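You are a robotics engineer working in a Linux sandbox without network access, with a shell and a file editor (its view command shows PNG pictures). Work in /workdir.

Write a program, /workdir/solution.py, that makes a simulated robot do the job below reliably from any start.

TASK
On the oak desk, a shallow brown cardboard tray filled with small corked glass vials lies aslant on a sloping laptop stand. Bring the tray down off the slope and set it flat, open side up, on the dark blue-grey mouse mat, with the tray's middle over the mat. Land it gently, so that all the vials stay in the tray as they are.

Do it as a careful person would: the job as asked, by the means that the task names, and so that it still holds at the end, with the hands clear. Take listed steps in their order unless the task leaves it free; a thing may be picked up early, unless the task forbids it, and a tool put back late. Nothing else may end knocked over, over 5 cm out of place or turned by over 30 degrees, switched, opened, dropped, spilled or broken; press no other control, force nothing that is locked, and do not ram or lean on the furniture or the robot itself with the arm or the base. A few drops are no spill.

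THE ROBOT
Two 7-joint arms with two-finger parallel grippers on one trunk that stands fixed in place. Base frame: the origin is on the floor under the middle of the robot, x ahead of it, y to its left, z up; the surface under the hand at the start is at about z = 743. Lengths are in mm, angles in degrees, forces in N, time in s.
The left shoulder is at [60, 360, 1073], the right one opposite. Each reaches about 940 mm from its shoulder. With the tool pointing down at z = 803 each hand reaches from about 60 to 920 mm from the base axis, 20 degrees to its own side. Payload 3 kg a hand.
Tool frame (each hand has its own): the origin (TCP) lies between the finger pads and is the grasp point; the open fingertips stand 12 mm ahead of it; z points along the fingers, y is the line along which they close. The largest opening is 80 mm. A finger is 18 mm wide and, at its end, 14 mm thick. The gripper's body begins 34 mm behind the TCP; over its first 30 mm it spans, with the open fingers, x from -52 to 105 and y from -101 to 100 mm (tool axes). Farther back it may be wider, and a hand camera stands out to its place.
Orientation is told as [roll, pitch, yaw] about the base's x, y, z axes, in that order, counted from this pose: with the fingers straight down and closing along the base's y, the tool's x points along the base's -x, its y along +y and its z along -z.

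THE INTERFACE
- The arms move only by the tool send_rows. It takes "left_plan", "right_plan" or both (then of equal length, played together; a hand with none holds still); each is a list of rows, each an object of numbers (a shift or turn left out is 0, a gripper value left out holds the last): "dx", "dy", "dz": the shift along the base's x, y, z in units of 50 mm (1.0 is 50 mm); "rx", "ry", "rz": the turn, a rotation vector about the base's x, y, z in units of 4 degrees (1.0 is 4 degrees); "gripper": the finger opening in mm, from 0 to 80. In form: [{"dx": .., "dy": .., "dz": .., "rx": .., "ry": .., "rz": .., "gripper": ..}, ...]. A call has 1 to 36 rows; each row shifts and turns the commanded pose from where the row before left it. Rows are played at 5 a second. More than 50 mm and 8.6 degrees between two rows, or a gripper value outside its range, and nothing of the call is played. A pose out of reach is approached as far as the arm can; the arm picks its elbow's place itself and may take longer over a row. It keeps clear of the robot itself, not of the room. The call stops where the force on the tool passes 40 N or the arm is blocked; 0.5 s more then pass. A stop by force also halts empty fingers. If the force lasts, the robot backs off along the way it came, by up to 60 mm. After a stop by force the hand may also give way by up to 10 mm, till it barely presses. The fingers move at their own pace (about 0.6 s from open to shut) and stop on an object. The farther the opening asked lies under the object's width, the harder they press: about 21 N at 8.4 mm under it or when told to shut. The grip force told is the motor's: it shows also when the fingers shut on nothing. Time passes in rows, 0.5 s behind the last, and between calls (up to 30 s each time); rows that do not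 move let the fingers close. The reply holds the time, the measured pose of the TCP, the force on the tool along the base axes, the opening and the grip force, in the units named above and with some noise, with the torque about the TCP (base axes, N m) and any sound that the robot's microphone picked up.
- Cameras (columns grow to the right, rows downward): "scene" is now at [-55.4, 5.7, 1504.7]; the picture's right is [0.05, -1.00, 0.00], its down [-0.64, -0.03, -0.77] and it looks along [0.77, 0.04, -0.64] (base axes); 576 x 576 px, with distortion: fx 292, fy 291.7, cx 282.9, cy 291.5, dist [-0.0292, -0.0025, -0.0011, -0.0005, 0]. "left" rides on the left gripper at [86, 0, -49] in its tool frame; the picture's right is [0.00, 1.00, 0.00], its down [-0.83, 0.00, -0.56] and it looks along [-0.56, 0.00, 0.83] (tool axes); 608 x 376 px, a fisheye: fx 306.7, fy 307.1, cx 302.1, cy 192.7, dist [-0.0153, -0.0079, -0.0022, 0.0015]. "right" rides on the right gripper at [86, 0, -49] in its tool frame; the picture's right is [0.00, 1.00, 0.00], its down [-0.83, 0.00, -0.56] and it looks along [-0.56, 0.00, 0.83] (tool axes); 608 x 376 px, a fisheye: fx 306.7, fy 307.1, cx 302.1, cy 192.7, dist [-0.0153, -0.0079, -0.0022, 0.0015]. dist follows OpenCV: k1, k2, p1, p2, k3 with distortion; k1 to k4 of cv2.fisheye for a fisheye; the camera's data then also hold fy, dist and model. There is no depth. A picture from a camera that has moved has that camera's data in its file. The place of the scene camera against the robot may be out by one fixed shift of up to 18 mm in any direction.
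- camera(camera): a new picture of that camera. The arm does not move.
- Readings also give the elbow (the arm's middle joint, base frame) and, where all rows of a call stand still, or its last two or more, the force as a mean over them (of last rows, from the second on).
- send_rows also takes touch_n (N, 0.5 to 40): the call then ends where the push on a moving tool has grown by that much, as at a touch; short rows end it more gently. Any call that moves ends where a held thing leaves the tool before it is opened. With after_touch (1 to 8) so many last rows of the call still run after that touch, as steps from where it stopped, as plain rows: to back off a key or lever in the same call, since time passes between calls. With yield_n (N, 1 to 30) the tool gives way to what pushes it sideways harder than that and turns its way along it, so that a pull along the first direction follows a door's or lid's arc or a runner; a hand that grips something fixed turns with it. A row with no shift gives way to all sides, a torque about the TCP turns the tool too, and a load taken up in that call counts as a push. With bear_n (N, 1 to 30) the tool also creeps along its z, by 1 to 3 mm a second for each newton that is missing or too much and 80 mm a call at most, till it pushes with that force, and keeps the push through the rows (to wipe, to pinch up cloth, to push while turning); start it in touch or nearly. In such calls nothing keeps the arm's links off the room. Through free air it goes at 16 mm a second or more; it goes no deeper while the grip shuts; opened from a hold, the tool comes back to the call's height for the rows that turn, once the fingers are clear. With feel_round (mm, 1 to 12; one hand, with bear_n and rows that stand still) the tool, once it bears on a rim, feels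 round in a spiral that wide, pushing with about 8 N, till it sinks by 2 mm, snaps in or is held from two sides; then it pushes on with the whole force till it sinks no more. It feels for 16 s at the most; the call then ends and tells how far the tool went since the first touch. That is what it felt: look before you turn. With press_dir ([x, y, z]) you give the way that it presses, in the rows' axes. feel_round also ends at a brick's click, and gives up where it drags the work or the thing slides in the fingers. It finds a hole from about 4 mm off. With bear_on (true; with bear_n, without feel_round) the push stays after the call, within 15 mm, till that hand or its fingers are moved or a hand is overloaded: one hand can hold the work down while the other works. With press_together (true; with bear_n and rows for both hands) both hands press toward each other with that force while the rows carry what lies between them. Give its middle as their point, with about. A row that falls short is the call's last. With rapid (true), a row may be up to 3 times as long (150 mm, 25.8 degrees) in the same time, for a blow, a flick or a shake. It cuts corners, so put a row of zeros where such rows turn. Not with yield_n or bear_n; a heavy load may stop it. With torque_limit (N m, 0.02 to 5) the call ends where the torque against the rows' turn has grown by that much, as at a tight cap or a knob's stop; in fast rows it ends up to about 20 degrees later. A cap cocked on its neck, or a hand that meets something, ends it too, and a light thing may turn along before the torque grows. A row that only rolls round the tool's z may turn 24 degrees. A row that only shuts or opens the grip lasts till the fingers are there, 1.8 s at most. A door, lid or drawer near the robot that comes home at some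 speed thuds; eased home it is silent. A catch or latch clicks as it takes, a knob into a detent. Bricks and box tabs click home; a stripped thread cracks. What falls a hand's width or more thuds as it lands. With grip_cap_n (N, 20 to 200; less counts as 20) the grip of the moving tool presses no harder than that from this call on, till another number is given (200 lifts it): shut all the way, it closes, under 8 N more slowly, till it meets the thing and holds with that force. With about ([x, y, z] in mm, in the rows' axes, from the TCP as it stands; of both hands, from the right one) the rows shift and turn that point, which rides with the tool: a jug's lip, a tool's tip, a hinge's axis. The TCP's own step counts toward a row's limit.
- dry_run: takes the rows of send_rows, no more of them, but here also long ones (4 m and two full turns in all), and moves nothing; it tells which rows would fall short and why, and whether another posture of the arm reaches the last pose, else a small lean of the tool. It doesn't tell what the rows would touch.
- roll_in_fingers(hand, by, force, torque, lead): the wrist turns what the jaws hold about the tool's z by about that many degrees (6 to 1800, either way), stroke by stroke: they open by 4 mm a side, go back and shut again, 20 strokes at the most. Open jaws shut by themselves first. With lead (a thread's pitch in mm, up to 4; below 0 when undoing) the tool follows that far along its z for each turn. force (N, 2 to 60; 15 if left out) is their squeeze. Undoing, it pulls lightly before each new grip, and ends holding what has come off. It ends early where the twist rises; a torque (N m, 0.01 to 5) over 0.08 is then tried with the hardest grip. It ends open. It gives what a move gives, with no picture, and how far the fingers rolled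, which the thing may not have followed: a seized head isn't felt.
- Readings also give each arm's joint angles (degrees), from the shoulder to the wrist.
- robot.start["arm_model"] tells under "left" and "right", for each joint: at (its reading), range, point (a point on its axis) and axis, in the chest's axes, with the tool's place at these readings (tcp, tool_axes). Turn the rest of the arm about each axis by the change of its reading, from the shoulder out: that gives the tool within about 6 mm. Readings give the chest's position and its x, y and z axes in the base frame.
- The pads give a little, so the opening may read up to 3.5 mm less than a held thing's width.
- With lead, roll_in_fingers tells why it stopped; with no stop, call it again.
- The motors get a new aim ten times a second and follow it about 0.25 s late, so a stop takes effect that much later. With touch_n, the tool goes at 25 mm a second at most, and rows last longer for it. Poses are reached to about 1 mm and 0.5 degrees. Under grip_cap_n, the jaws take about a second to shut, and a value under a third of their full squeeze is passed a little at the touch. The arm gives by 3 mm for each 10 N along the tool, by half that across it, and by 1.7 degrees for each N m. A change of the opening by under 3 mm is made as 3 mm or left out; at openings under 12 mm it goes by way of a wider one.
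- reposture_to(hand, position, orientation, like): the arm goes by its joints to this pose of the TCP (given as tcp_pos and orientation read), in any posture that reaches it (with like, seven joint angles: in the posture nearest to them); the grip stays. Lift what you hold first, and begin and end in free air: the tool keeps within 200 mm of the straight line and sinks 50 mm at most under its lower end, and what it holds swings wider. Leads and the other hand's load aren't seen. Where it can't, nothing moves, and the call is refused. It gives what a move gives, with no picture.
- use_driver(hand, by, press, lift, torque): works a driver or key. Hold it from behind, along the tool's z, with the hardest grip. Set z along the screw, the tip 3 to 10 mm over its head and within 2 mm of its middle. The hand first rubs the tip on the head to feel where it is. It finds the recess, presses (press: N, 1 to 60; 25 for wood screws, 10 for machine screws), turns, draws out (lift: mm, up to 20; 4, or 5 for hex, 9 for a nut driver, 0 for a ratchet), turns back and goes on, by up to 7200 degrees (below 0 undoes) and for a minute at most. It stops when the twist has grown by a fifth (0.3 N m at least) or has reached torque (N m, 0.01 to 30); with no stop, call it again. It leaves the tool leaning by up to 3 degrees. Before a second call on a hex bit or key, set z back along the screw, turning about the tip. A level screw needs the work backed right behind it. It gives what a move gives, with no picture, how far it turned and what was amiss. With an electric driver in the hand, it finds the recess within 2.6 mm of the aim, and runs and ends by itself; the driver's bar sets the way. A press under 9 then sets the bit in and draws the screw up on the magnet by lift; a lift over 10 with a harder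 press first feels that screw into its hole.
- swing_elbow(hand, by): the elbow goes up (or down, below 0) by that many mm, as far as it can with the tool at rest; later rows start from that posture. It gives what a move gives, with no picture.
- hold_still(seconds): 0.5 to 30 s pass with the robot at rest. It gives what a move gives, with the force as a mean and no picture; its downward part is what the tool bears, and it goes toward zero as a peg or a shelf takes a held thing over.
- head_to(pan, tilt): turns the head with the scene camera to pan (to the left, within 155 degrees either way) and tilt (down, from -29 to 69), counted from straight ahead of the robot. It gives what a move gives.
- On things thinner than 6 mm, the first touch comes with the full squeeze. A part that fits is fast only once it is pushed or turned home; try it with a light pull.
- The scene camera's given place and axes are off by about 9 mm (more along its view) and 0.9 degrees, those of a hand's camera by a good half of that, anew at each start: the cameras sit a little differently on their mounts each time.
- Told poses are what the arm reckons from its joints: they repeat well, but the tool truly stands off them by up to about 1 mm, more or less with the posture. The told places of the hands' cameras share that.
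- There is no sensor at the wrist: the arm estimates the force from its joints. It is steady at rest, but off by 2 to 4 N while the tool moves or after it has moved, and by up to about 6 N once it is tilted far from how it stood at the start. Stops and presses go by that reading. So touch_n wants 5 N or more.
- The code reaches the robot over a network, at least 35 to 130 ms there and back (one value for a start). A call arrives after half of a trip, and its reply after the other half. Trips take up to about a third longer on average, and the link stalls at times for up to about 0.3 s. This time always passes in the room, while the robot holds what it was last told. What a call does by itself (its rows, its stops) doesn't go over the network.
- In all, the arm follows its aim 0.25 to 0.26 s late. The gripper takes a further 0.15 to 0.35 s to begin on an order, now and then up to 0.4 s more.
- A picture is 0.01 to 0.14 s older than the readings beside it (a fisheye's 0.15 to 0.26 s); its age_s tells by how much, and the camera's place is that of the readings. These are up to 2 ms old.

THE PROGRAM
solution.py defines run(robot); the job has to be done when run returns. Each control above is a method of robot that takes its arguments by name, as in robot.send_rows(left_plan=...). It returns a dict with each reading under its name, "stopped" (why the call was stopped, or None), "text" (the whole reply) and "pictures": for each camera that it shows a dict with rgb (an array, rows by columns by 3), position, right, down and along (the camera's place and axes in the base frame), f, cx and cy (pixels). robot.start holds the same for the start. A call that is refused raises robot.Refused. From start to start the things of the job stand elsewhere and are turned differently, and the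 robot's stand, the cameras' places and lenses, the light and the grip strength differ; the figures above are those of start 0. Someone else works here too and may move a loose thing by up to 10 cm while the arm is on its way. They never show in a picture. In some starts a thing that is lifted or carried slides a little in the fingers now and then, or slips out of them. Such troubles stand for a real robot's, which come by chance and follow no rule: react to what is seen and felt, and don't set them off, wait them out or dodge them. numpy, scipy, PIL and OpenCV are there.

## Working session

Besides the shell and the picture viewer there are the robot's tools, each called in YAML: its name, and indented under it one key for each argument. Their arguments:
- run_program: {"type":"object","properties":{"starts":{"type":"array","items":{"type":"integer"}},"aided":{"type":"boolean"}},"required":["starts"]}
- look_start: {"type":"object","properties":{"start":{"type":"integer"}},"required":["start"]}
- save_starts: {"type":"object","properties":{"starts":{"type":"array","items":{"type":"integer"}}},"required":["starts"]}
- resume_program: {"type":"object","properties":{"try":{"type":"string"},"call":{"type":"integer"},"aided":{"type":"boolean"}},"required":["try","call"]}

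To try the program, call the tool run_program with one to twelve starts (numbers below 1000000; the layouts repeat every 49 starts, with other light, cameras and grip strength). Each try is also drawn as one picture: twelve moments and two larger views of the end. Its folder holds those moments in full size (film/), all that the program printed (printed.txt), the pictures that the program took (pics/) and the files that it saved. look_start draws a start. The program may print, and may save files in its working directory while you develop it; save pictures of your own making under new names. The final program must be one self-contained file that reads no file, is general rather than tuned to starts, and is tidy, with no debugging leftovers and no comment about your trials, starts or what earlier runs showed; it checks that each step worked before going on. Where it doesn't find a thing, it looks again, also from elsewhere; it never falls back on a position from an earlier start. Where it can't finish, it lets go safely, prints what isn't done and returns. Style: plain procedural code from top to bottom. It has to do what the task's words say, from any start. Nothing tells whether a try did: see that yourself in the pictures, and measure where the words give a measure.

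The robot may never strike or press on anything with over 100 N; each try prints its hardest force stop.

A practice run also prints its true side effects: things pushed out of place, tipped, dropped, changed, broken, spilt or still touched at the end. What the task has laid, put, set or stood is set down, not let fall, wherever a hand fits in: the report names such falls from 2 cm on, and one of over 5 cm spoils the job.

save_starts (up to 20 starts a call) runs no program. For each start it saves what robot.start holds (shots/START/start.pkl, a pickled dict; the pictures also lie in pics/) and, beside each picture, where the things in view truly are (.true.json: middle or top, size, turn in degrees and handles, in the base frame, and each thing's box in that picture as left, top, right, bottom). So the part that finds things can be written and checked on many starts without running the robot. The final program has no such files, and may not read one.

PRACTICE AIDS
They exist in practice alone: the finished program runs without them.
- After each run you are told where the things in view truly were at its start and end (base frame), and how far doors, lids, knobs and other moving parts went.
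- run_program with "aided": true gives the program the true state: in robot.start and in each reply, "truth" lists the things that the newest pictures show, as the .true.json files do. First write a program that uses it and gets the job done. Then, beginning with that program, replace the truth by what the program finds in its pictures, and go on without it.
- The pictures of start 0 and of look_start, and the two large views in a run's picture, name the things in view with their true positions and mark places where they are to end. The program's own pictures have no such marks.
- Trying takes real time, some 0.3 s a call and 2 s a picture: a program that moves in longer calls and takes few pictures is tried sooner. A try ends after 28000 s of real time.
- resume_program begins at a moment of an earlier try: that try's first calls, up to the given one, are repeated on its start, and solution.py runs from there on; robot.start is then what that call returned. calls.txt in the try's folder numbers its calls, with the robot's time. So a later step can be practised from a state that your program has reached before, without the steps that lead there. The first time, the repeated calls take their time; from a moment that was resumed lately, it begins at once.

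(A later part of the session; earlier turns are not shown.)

View /tmp/ends.png

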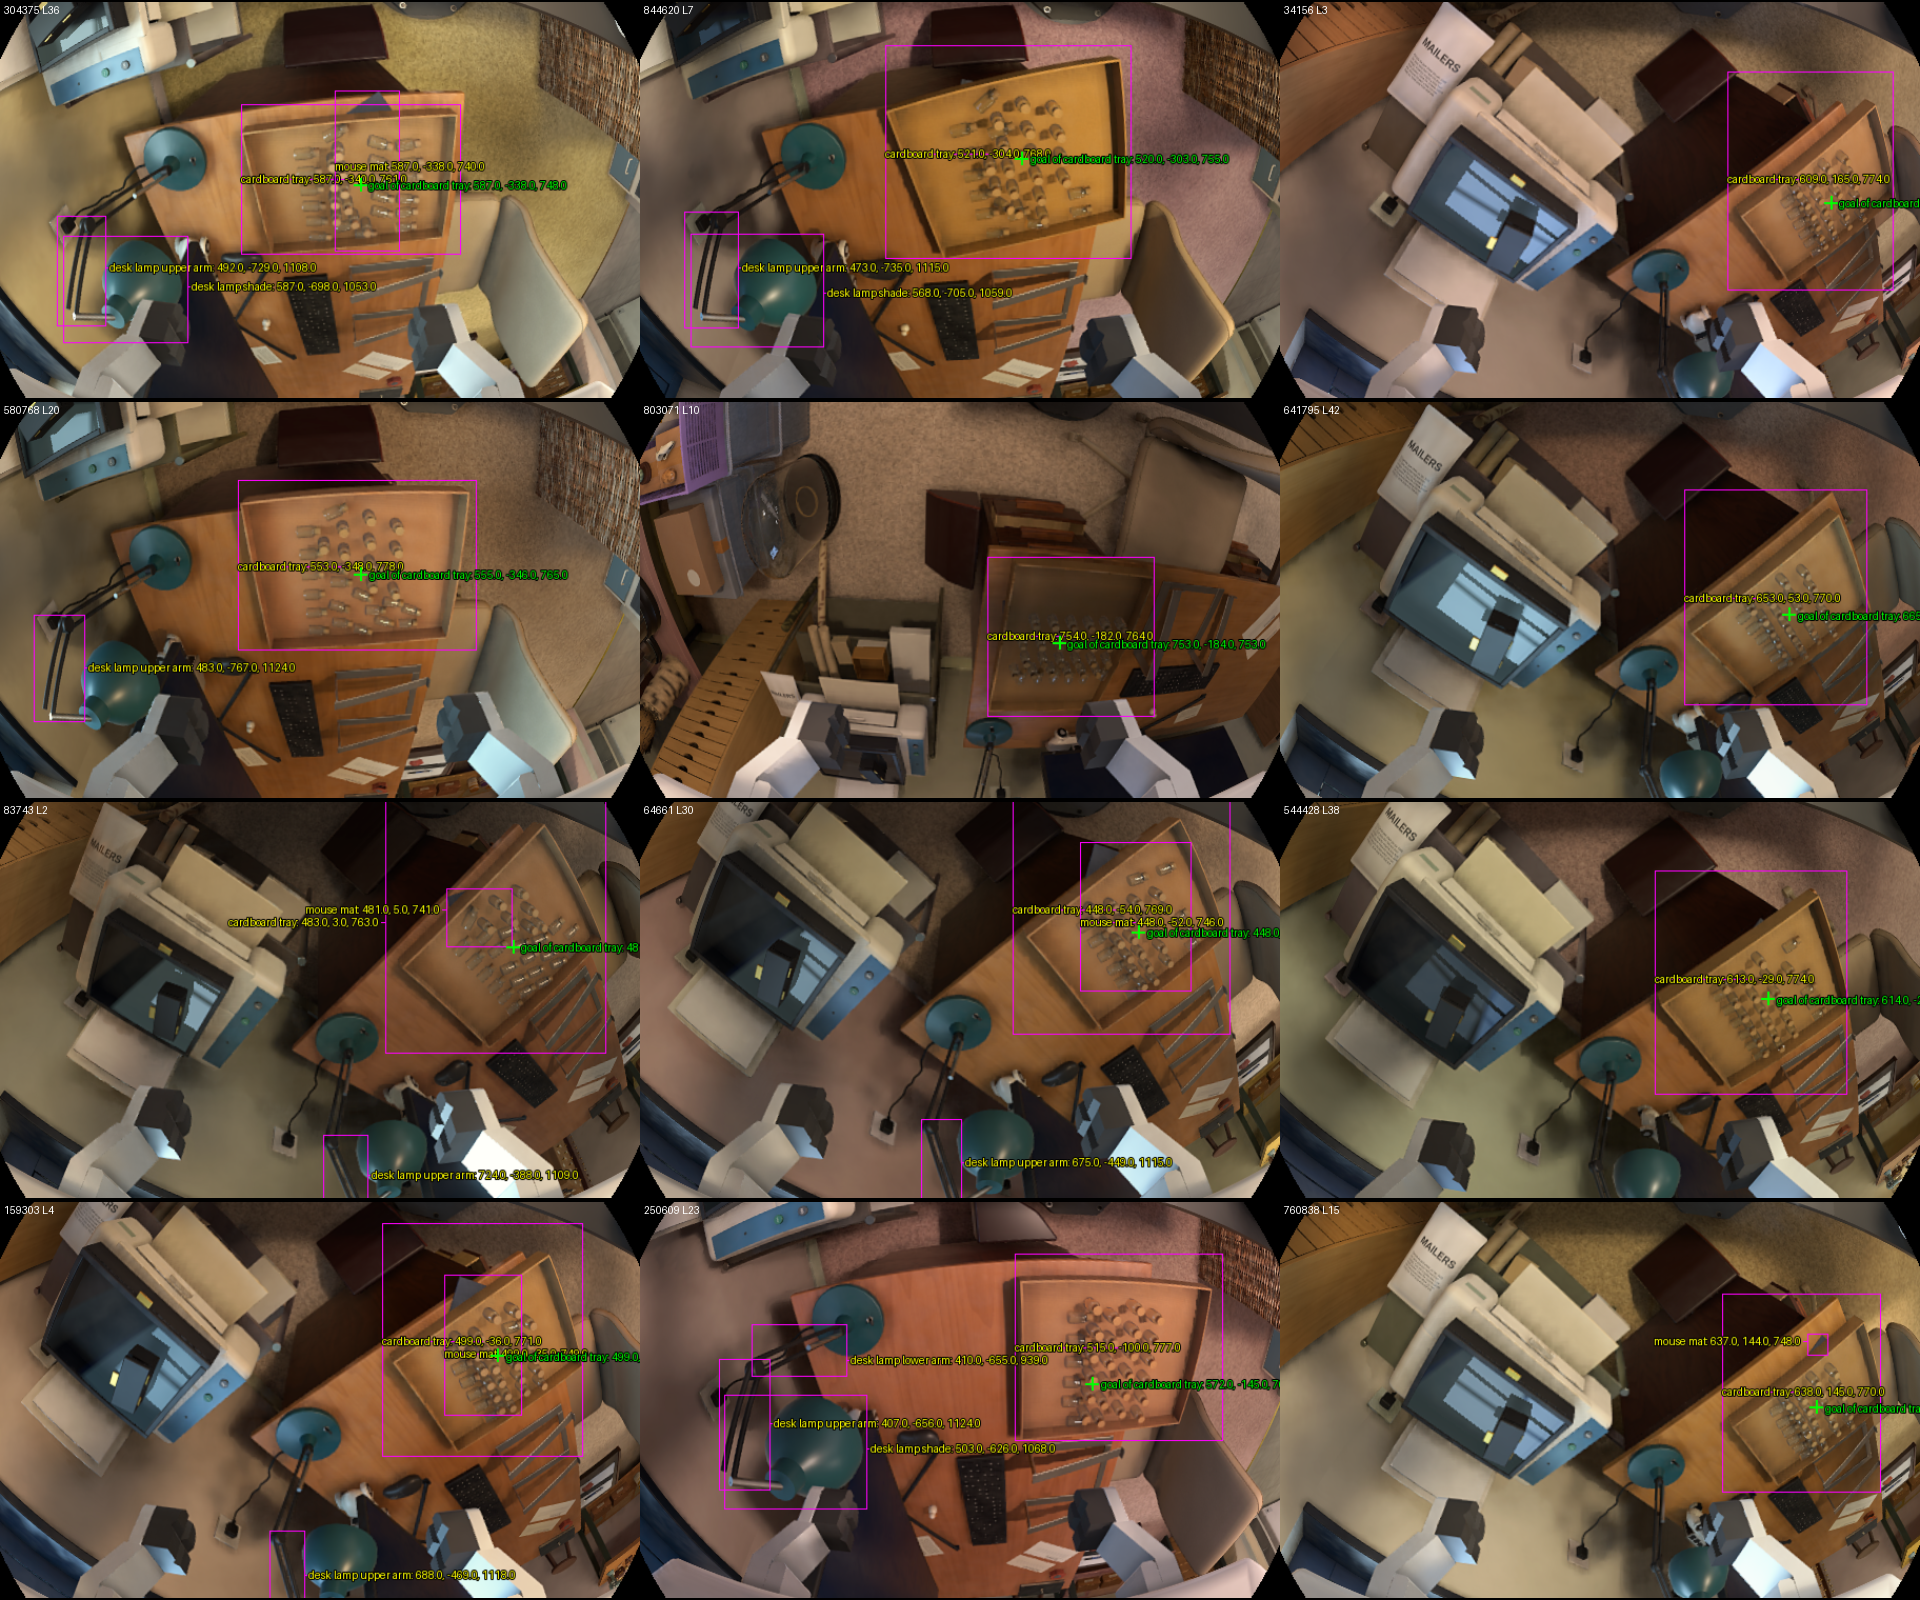

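```bash
cd /workdir && python3 -c "
from PIL import Image, ImageDraw
d='runs/056_start844620/pics/'
n=['015_right','017_right','038_right','043_right','073_right','072_left']
ims=[Image.open(d+k+'.png').convert('RGB') for k in n]
w,h=ims[0].size
o=Image.new('RGB',(2*w,3*h))
for i,im in enumerate(ims):
    ImageDraw.Draw(im).text((4,4),n[i],fill=(255,255,255))
    o.paste(im,((i%2)*w,(i//2)*h))
o=o.resize((3*w,int(4.5*h)),Image.LANCZOS)
o.save('/tmp/v844620.png')
"; cat lean.py | head -40
```

```text
import sys,glob,re
for f in sorted(glob.glob('runs/%s_*/dev.txt'%sys.argv[1])):
    print(f); last=None; prev=''
    for l in open(f):
        l=l.strip()
        if l.startswith(('take','feel','!','pull_for')): print('  ',l[:60])
        if l.startswith('A '):
            k=len(re.findall(r'\(\d+, \[',l))
            if k!=last: print('   <',prev[:-15]); print('   >',l[:-15])
            last=k; prev=l
```

View /tmp/v844620.png

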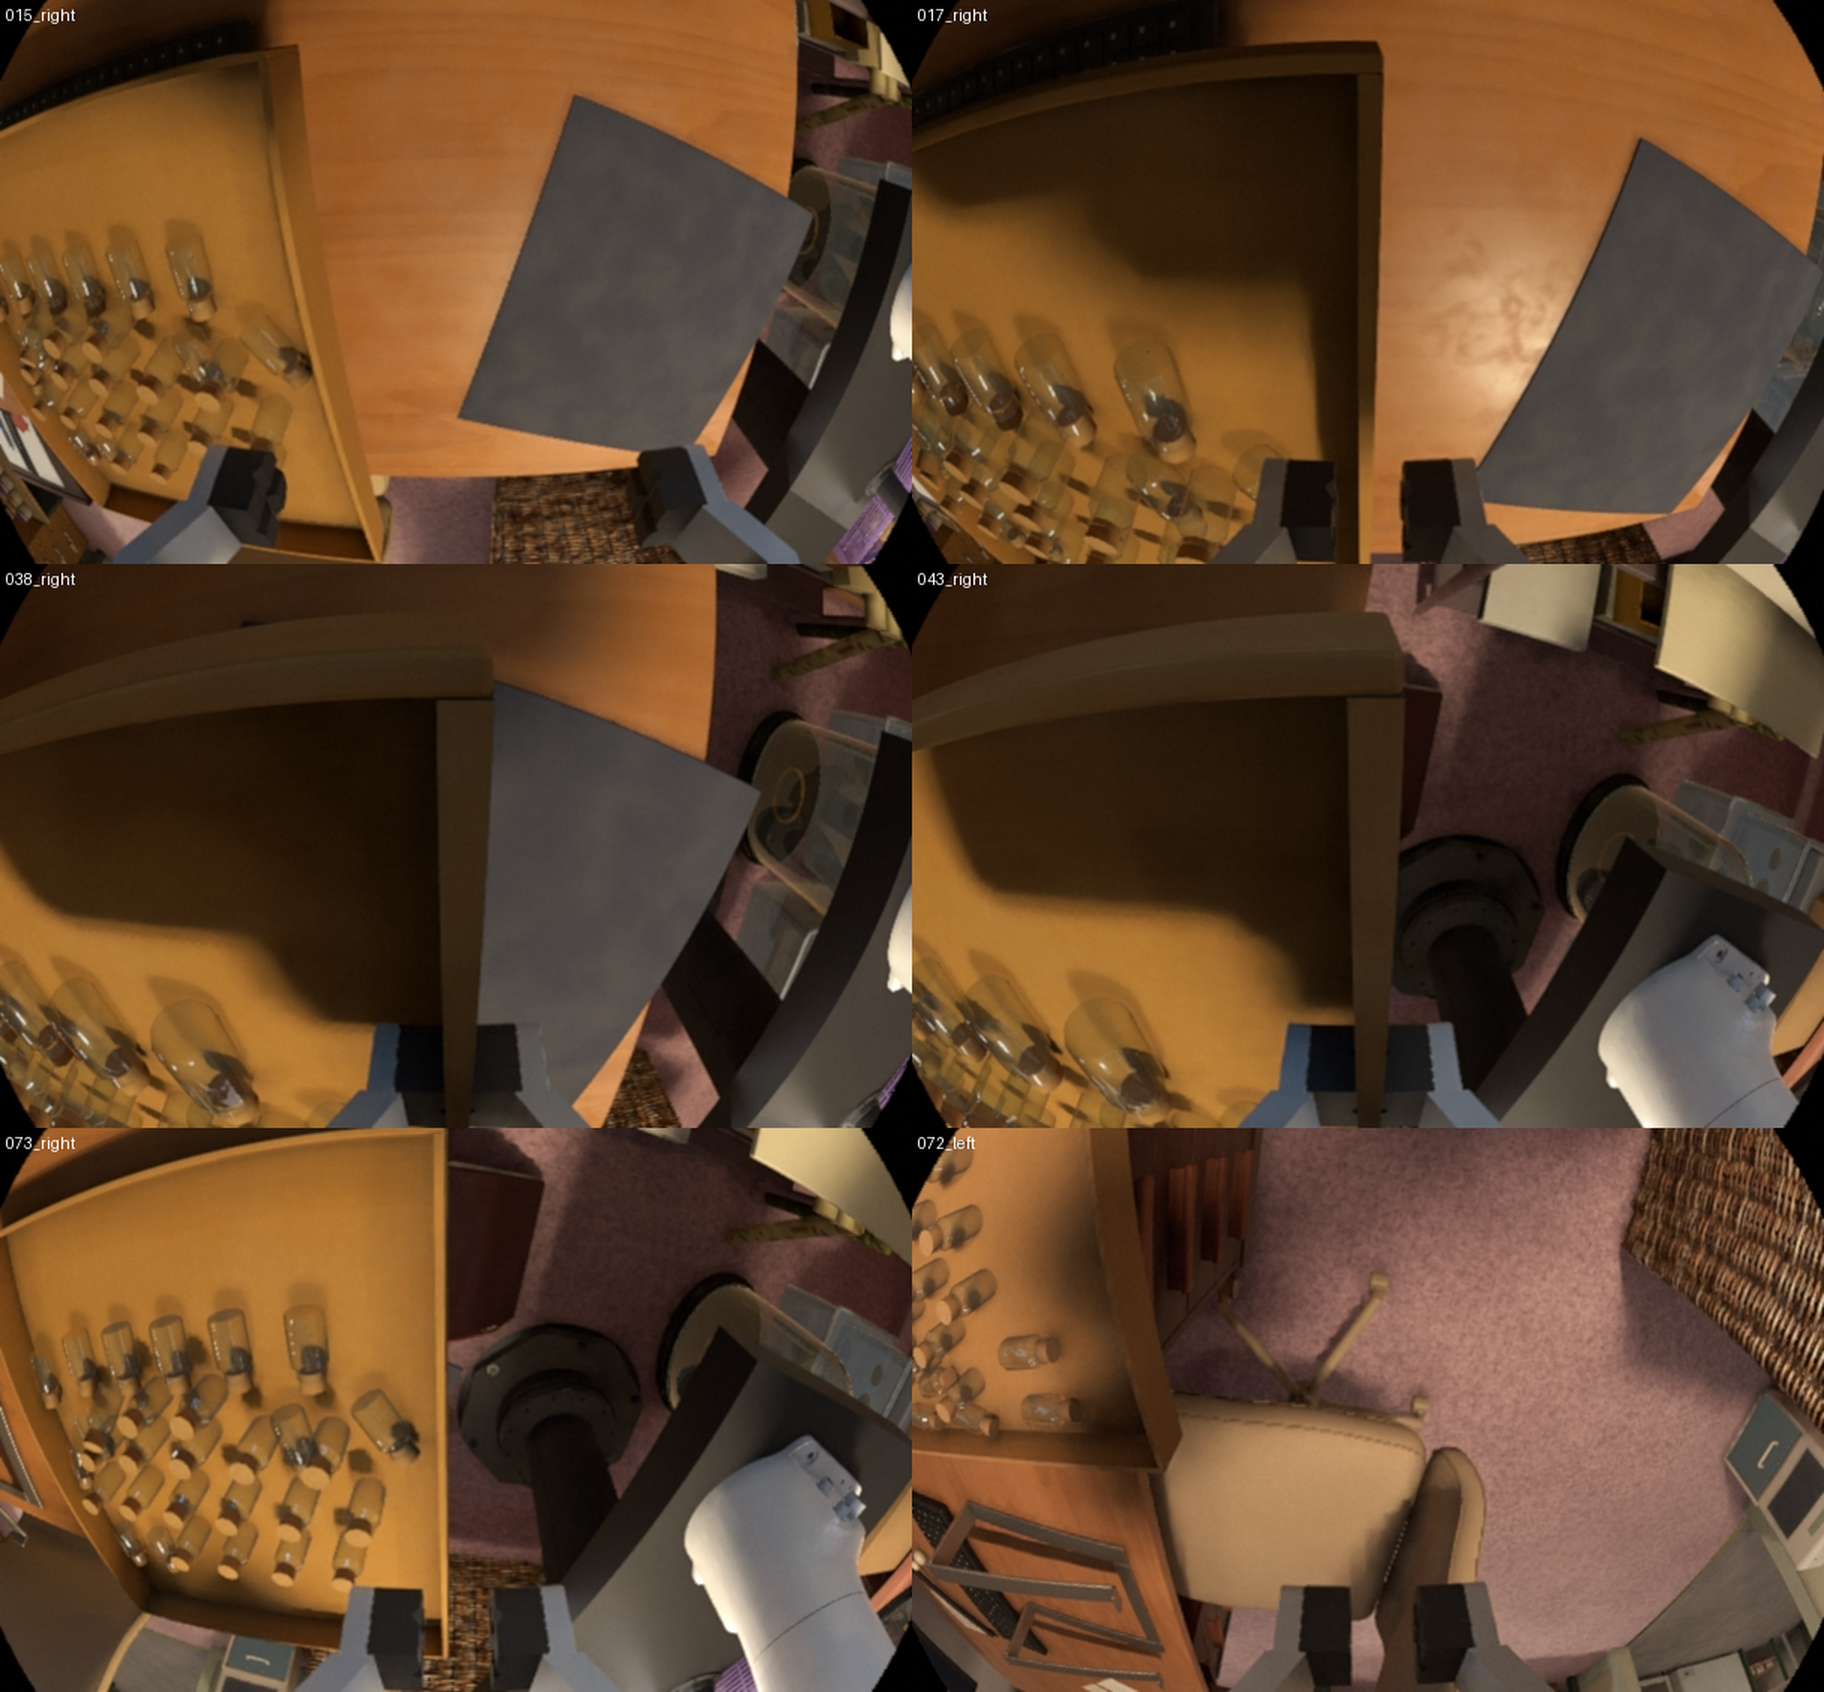

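```bash
cd /workdir; cmp solution.py exp/main_051.py && python3 -m py_compile solution.py && echo ok
```

```text
   [203678, 547085, 147676, 631880, 735257, 837984, 508100, 37543, 874908, 736993] L [34, 0, 39, 25, 12, 35, 19, 9, 13, 33]
   [450904, 369290, 130772, 247920, 95872, 113676, 435675, 530272, 316718, 693404] L [6, 26, 40, 29, 28, 45, 16, 43, 31, 5]
   [439982, 979743, 515904, 307679, 741759, 962845, 858743, 518736, 731709, 877519] L [11, 37, 32, 8, 46, 44, 18, 22, 41, 27]
ok
```

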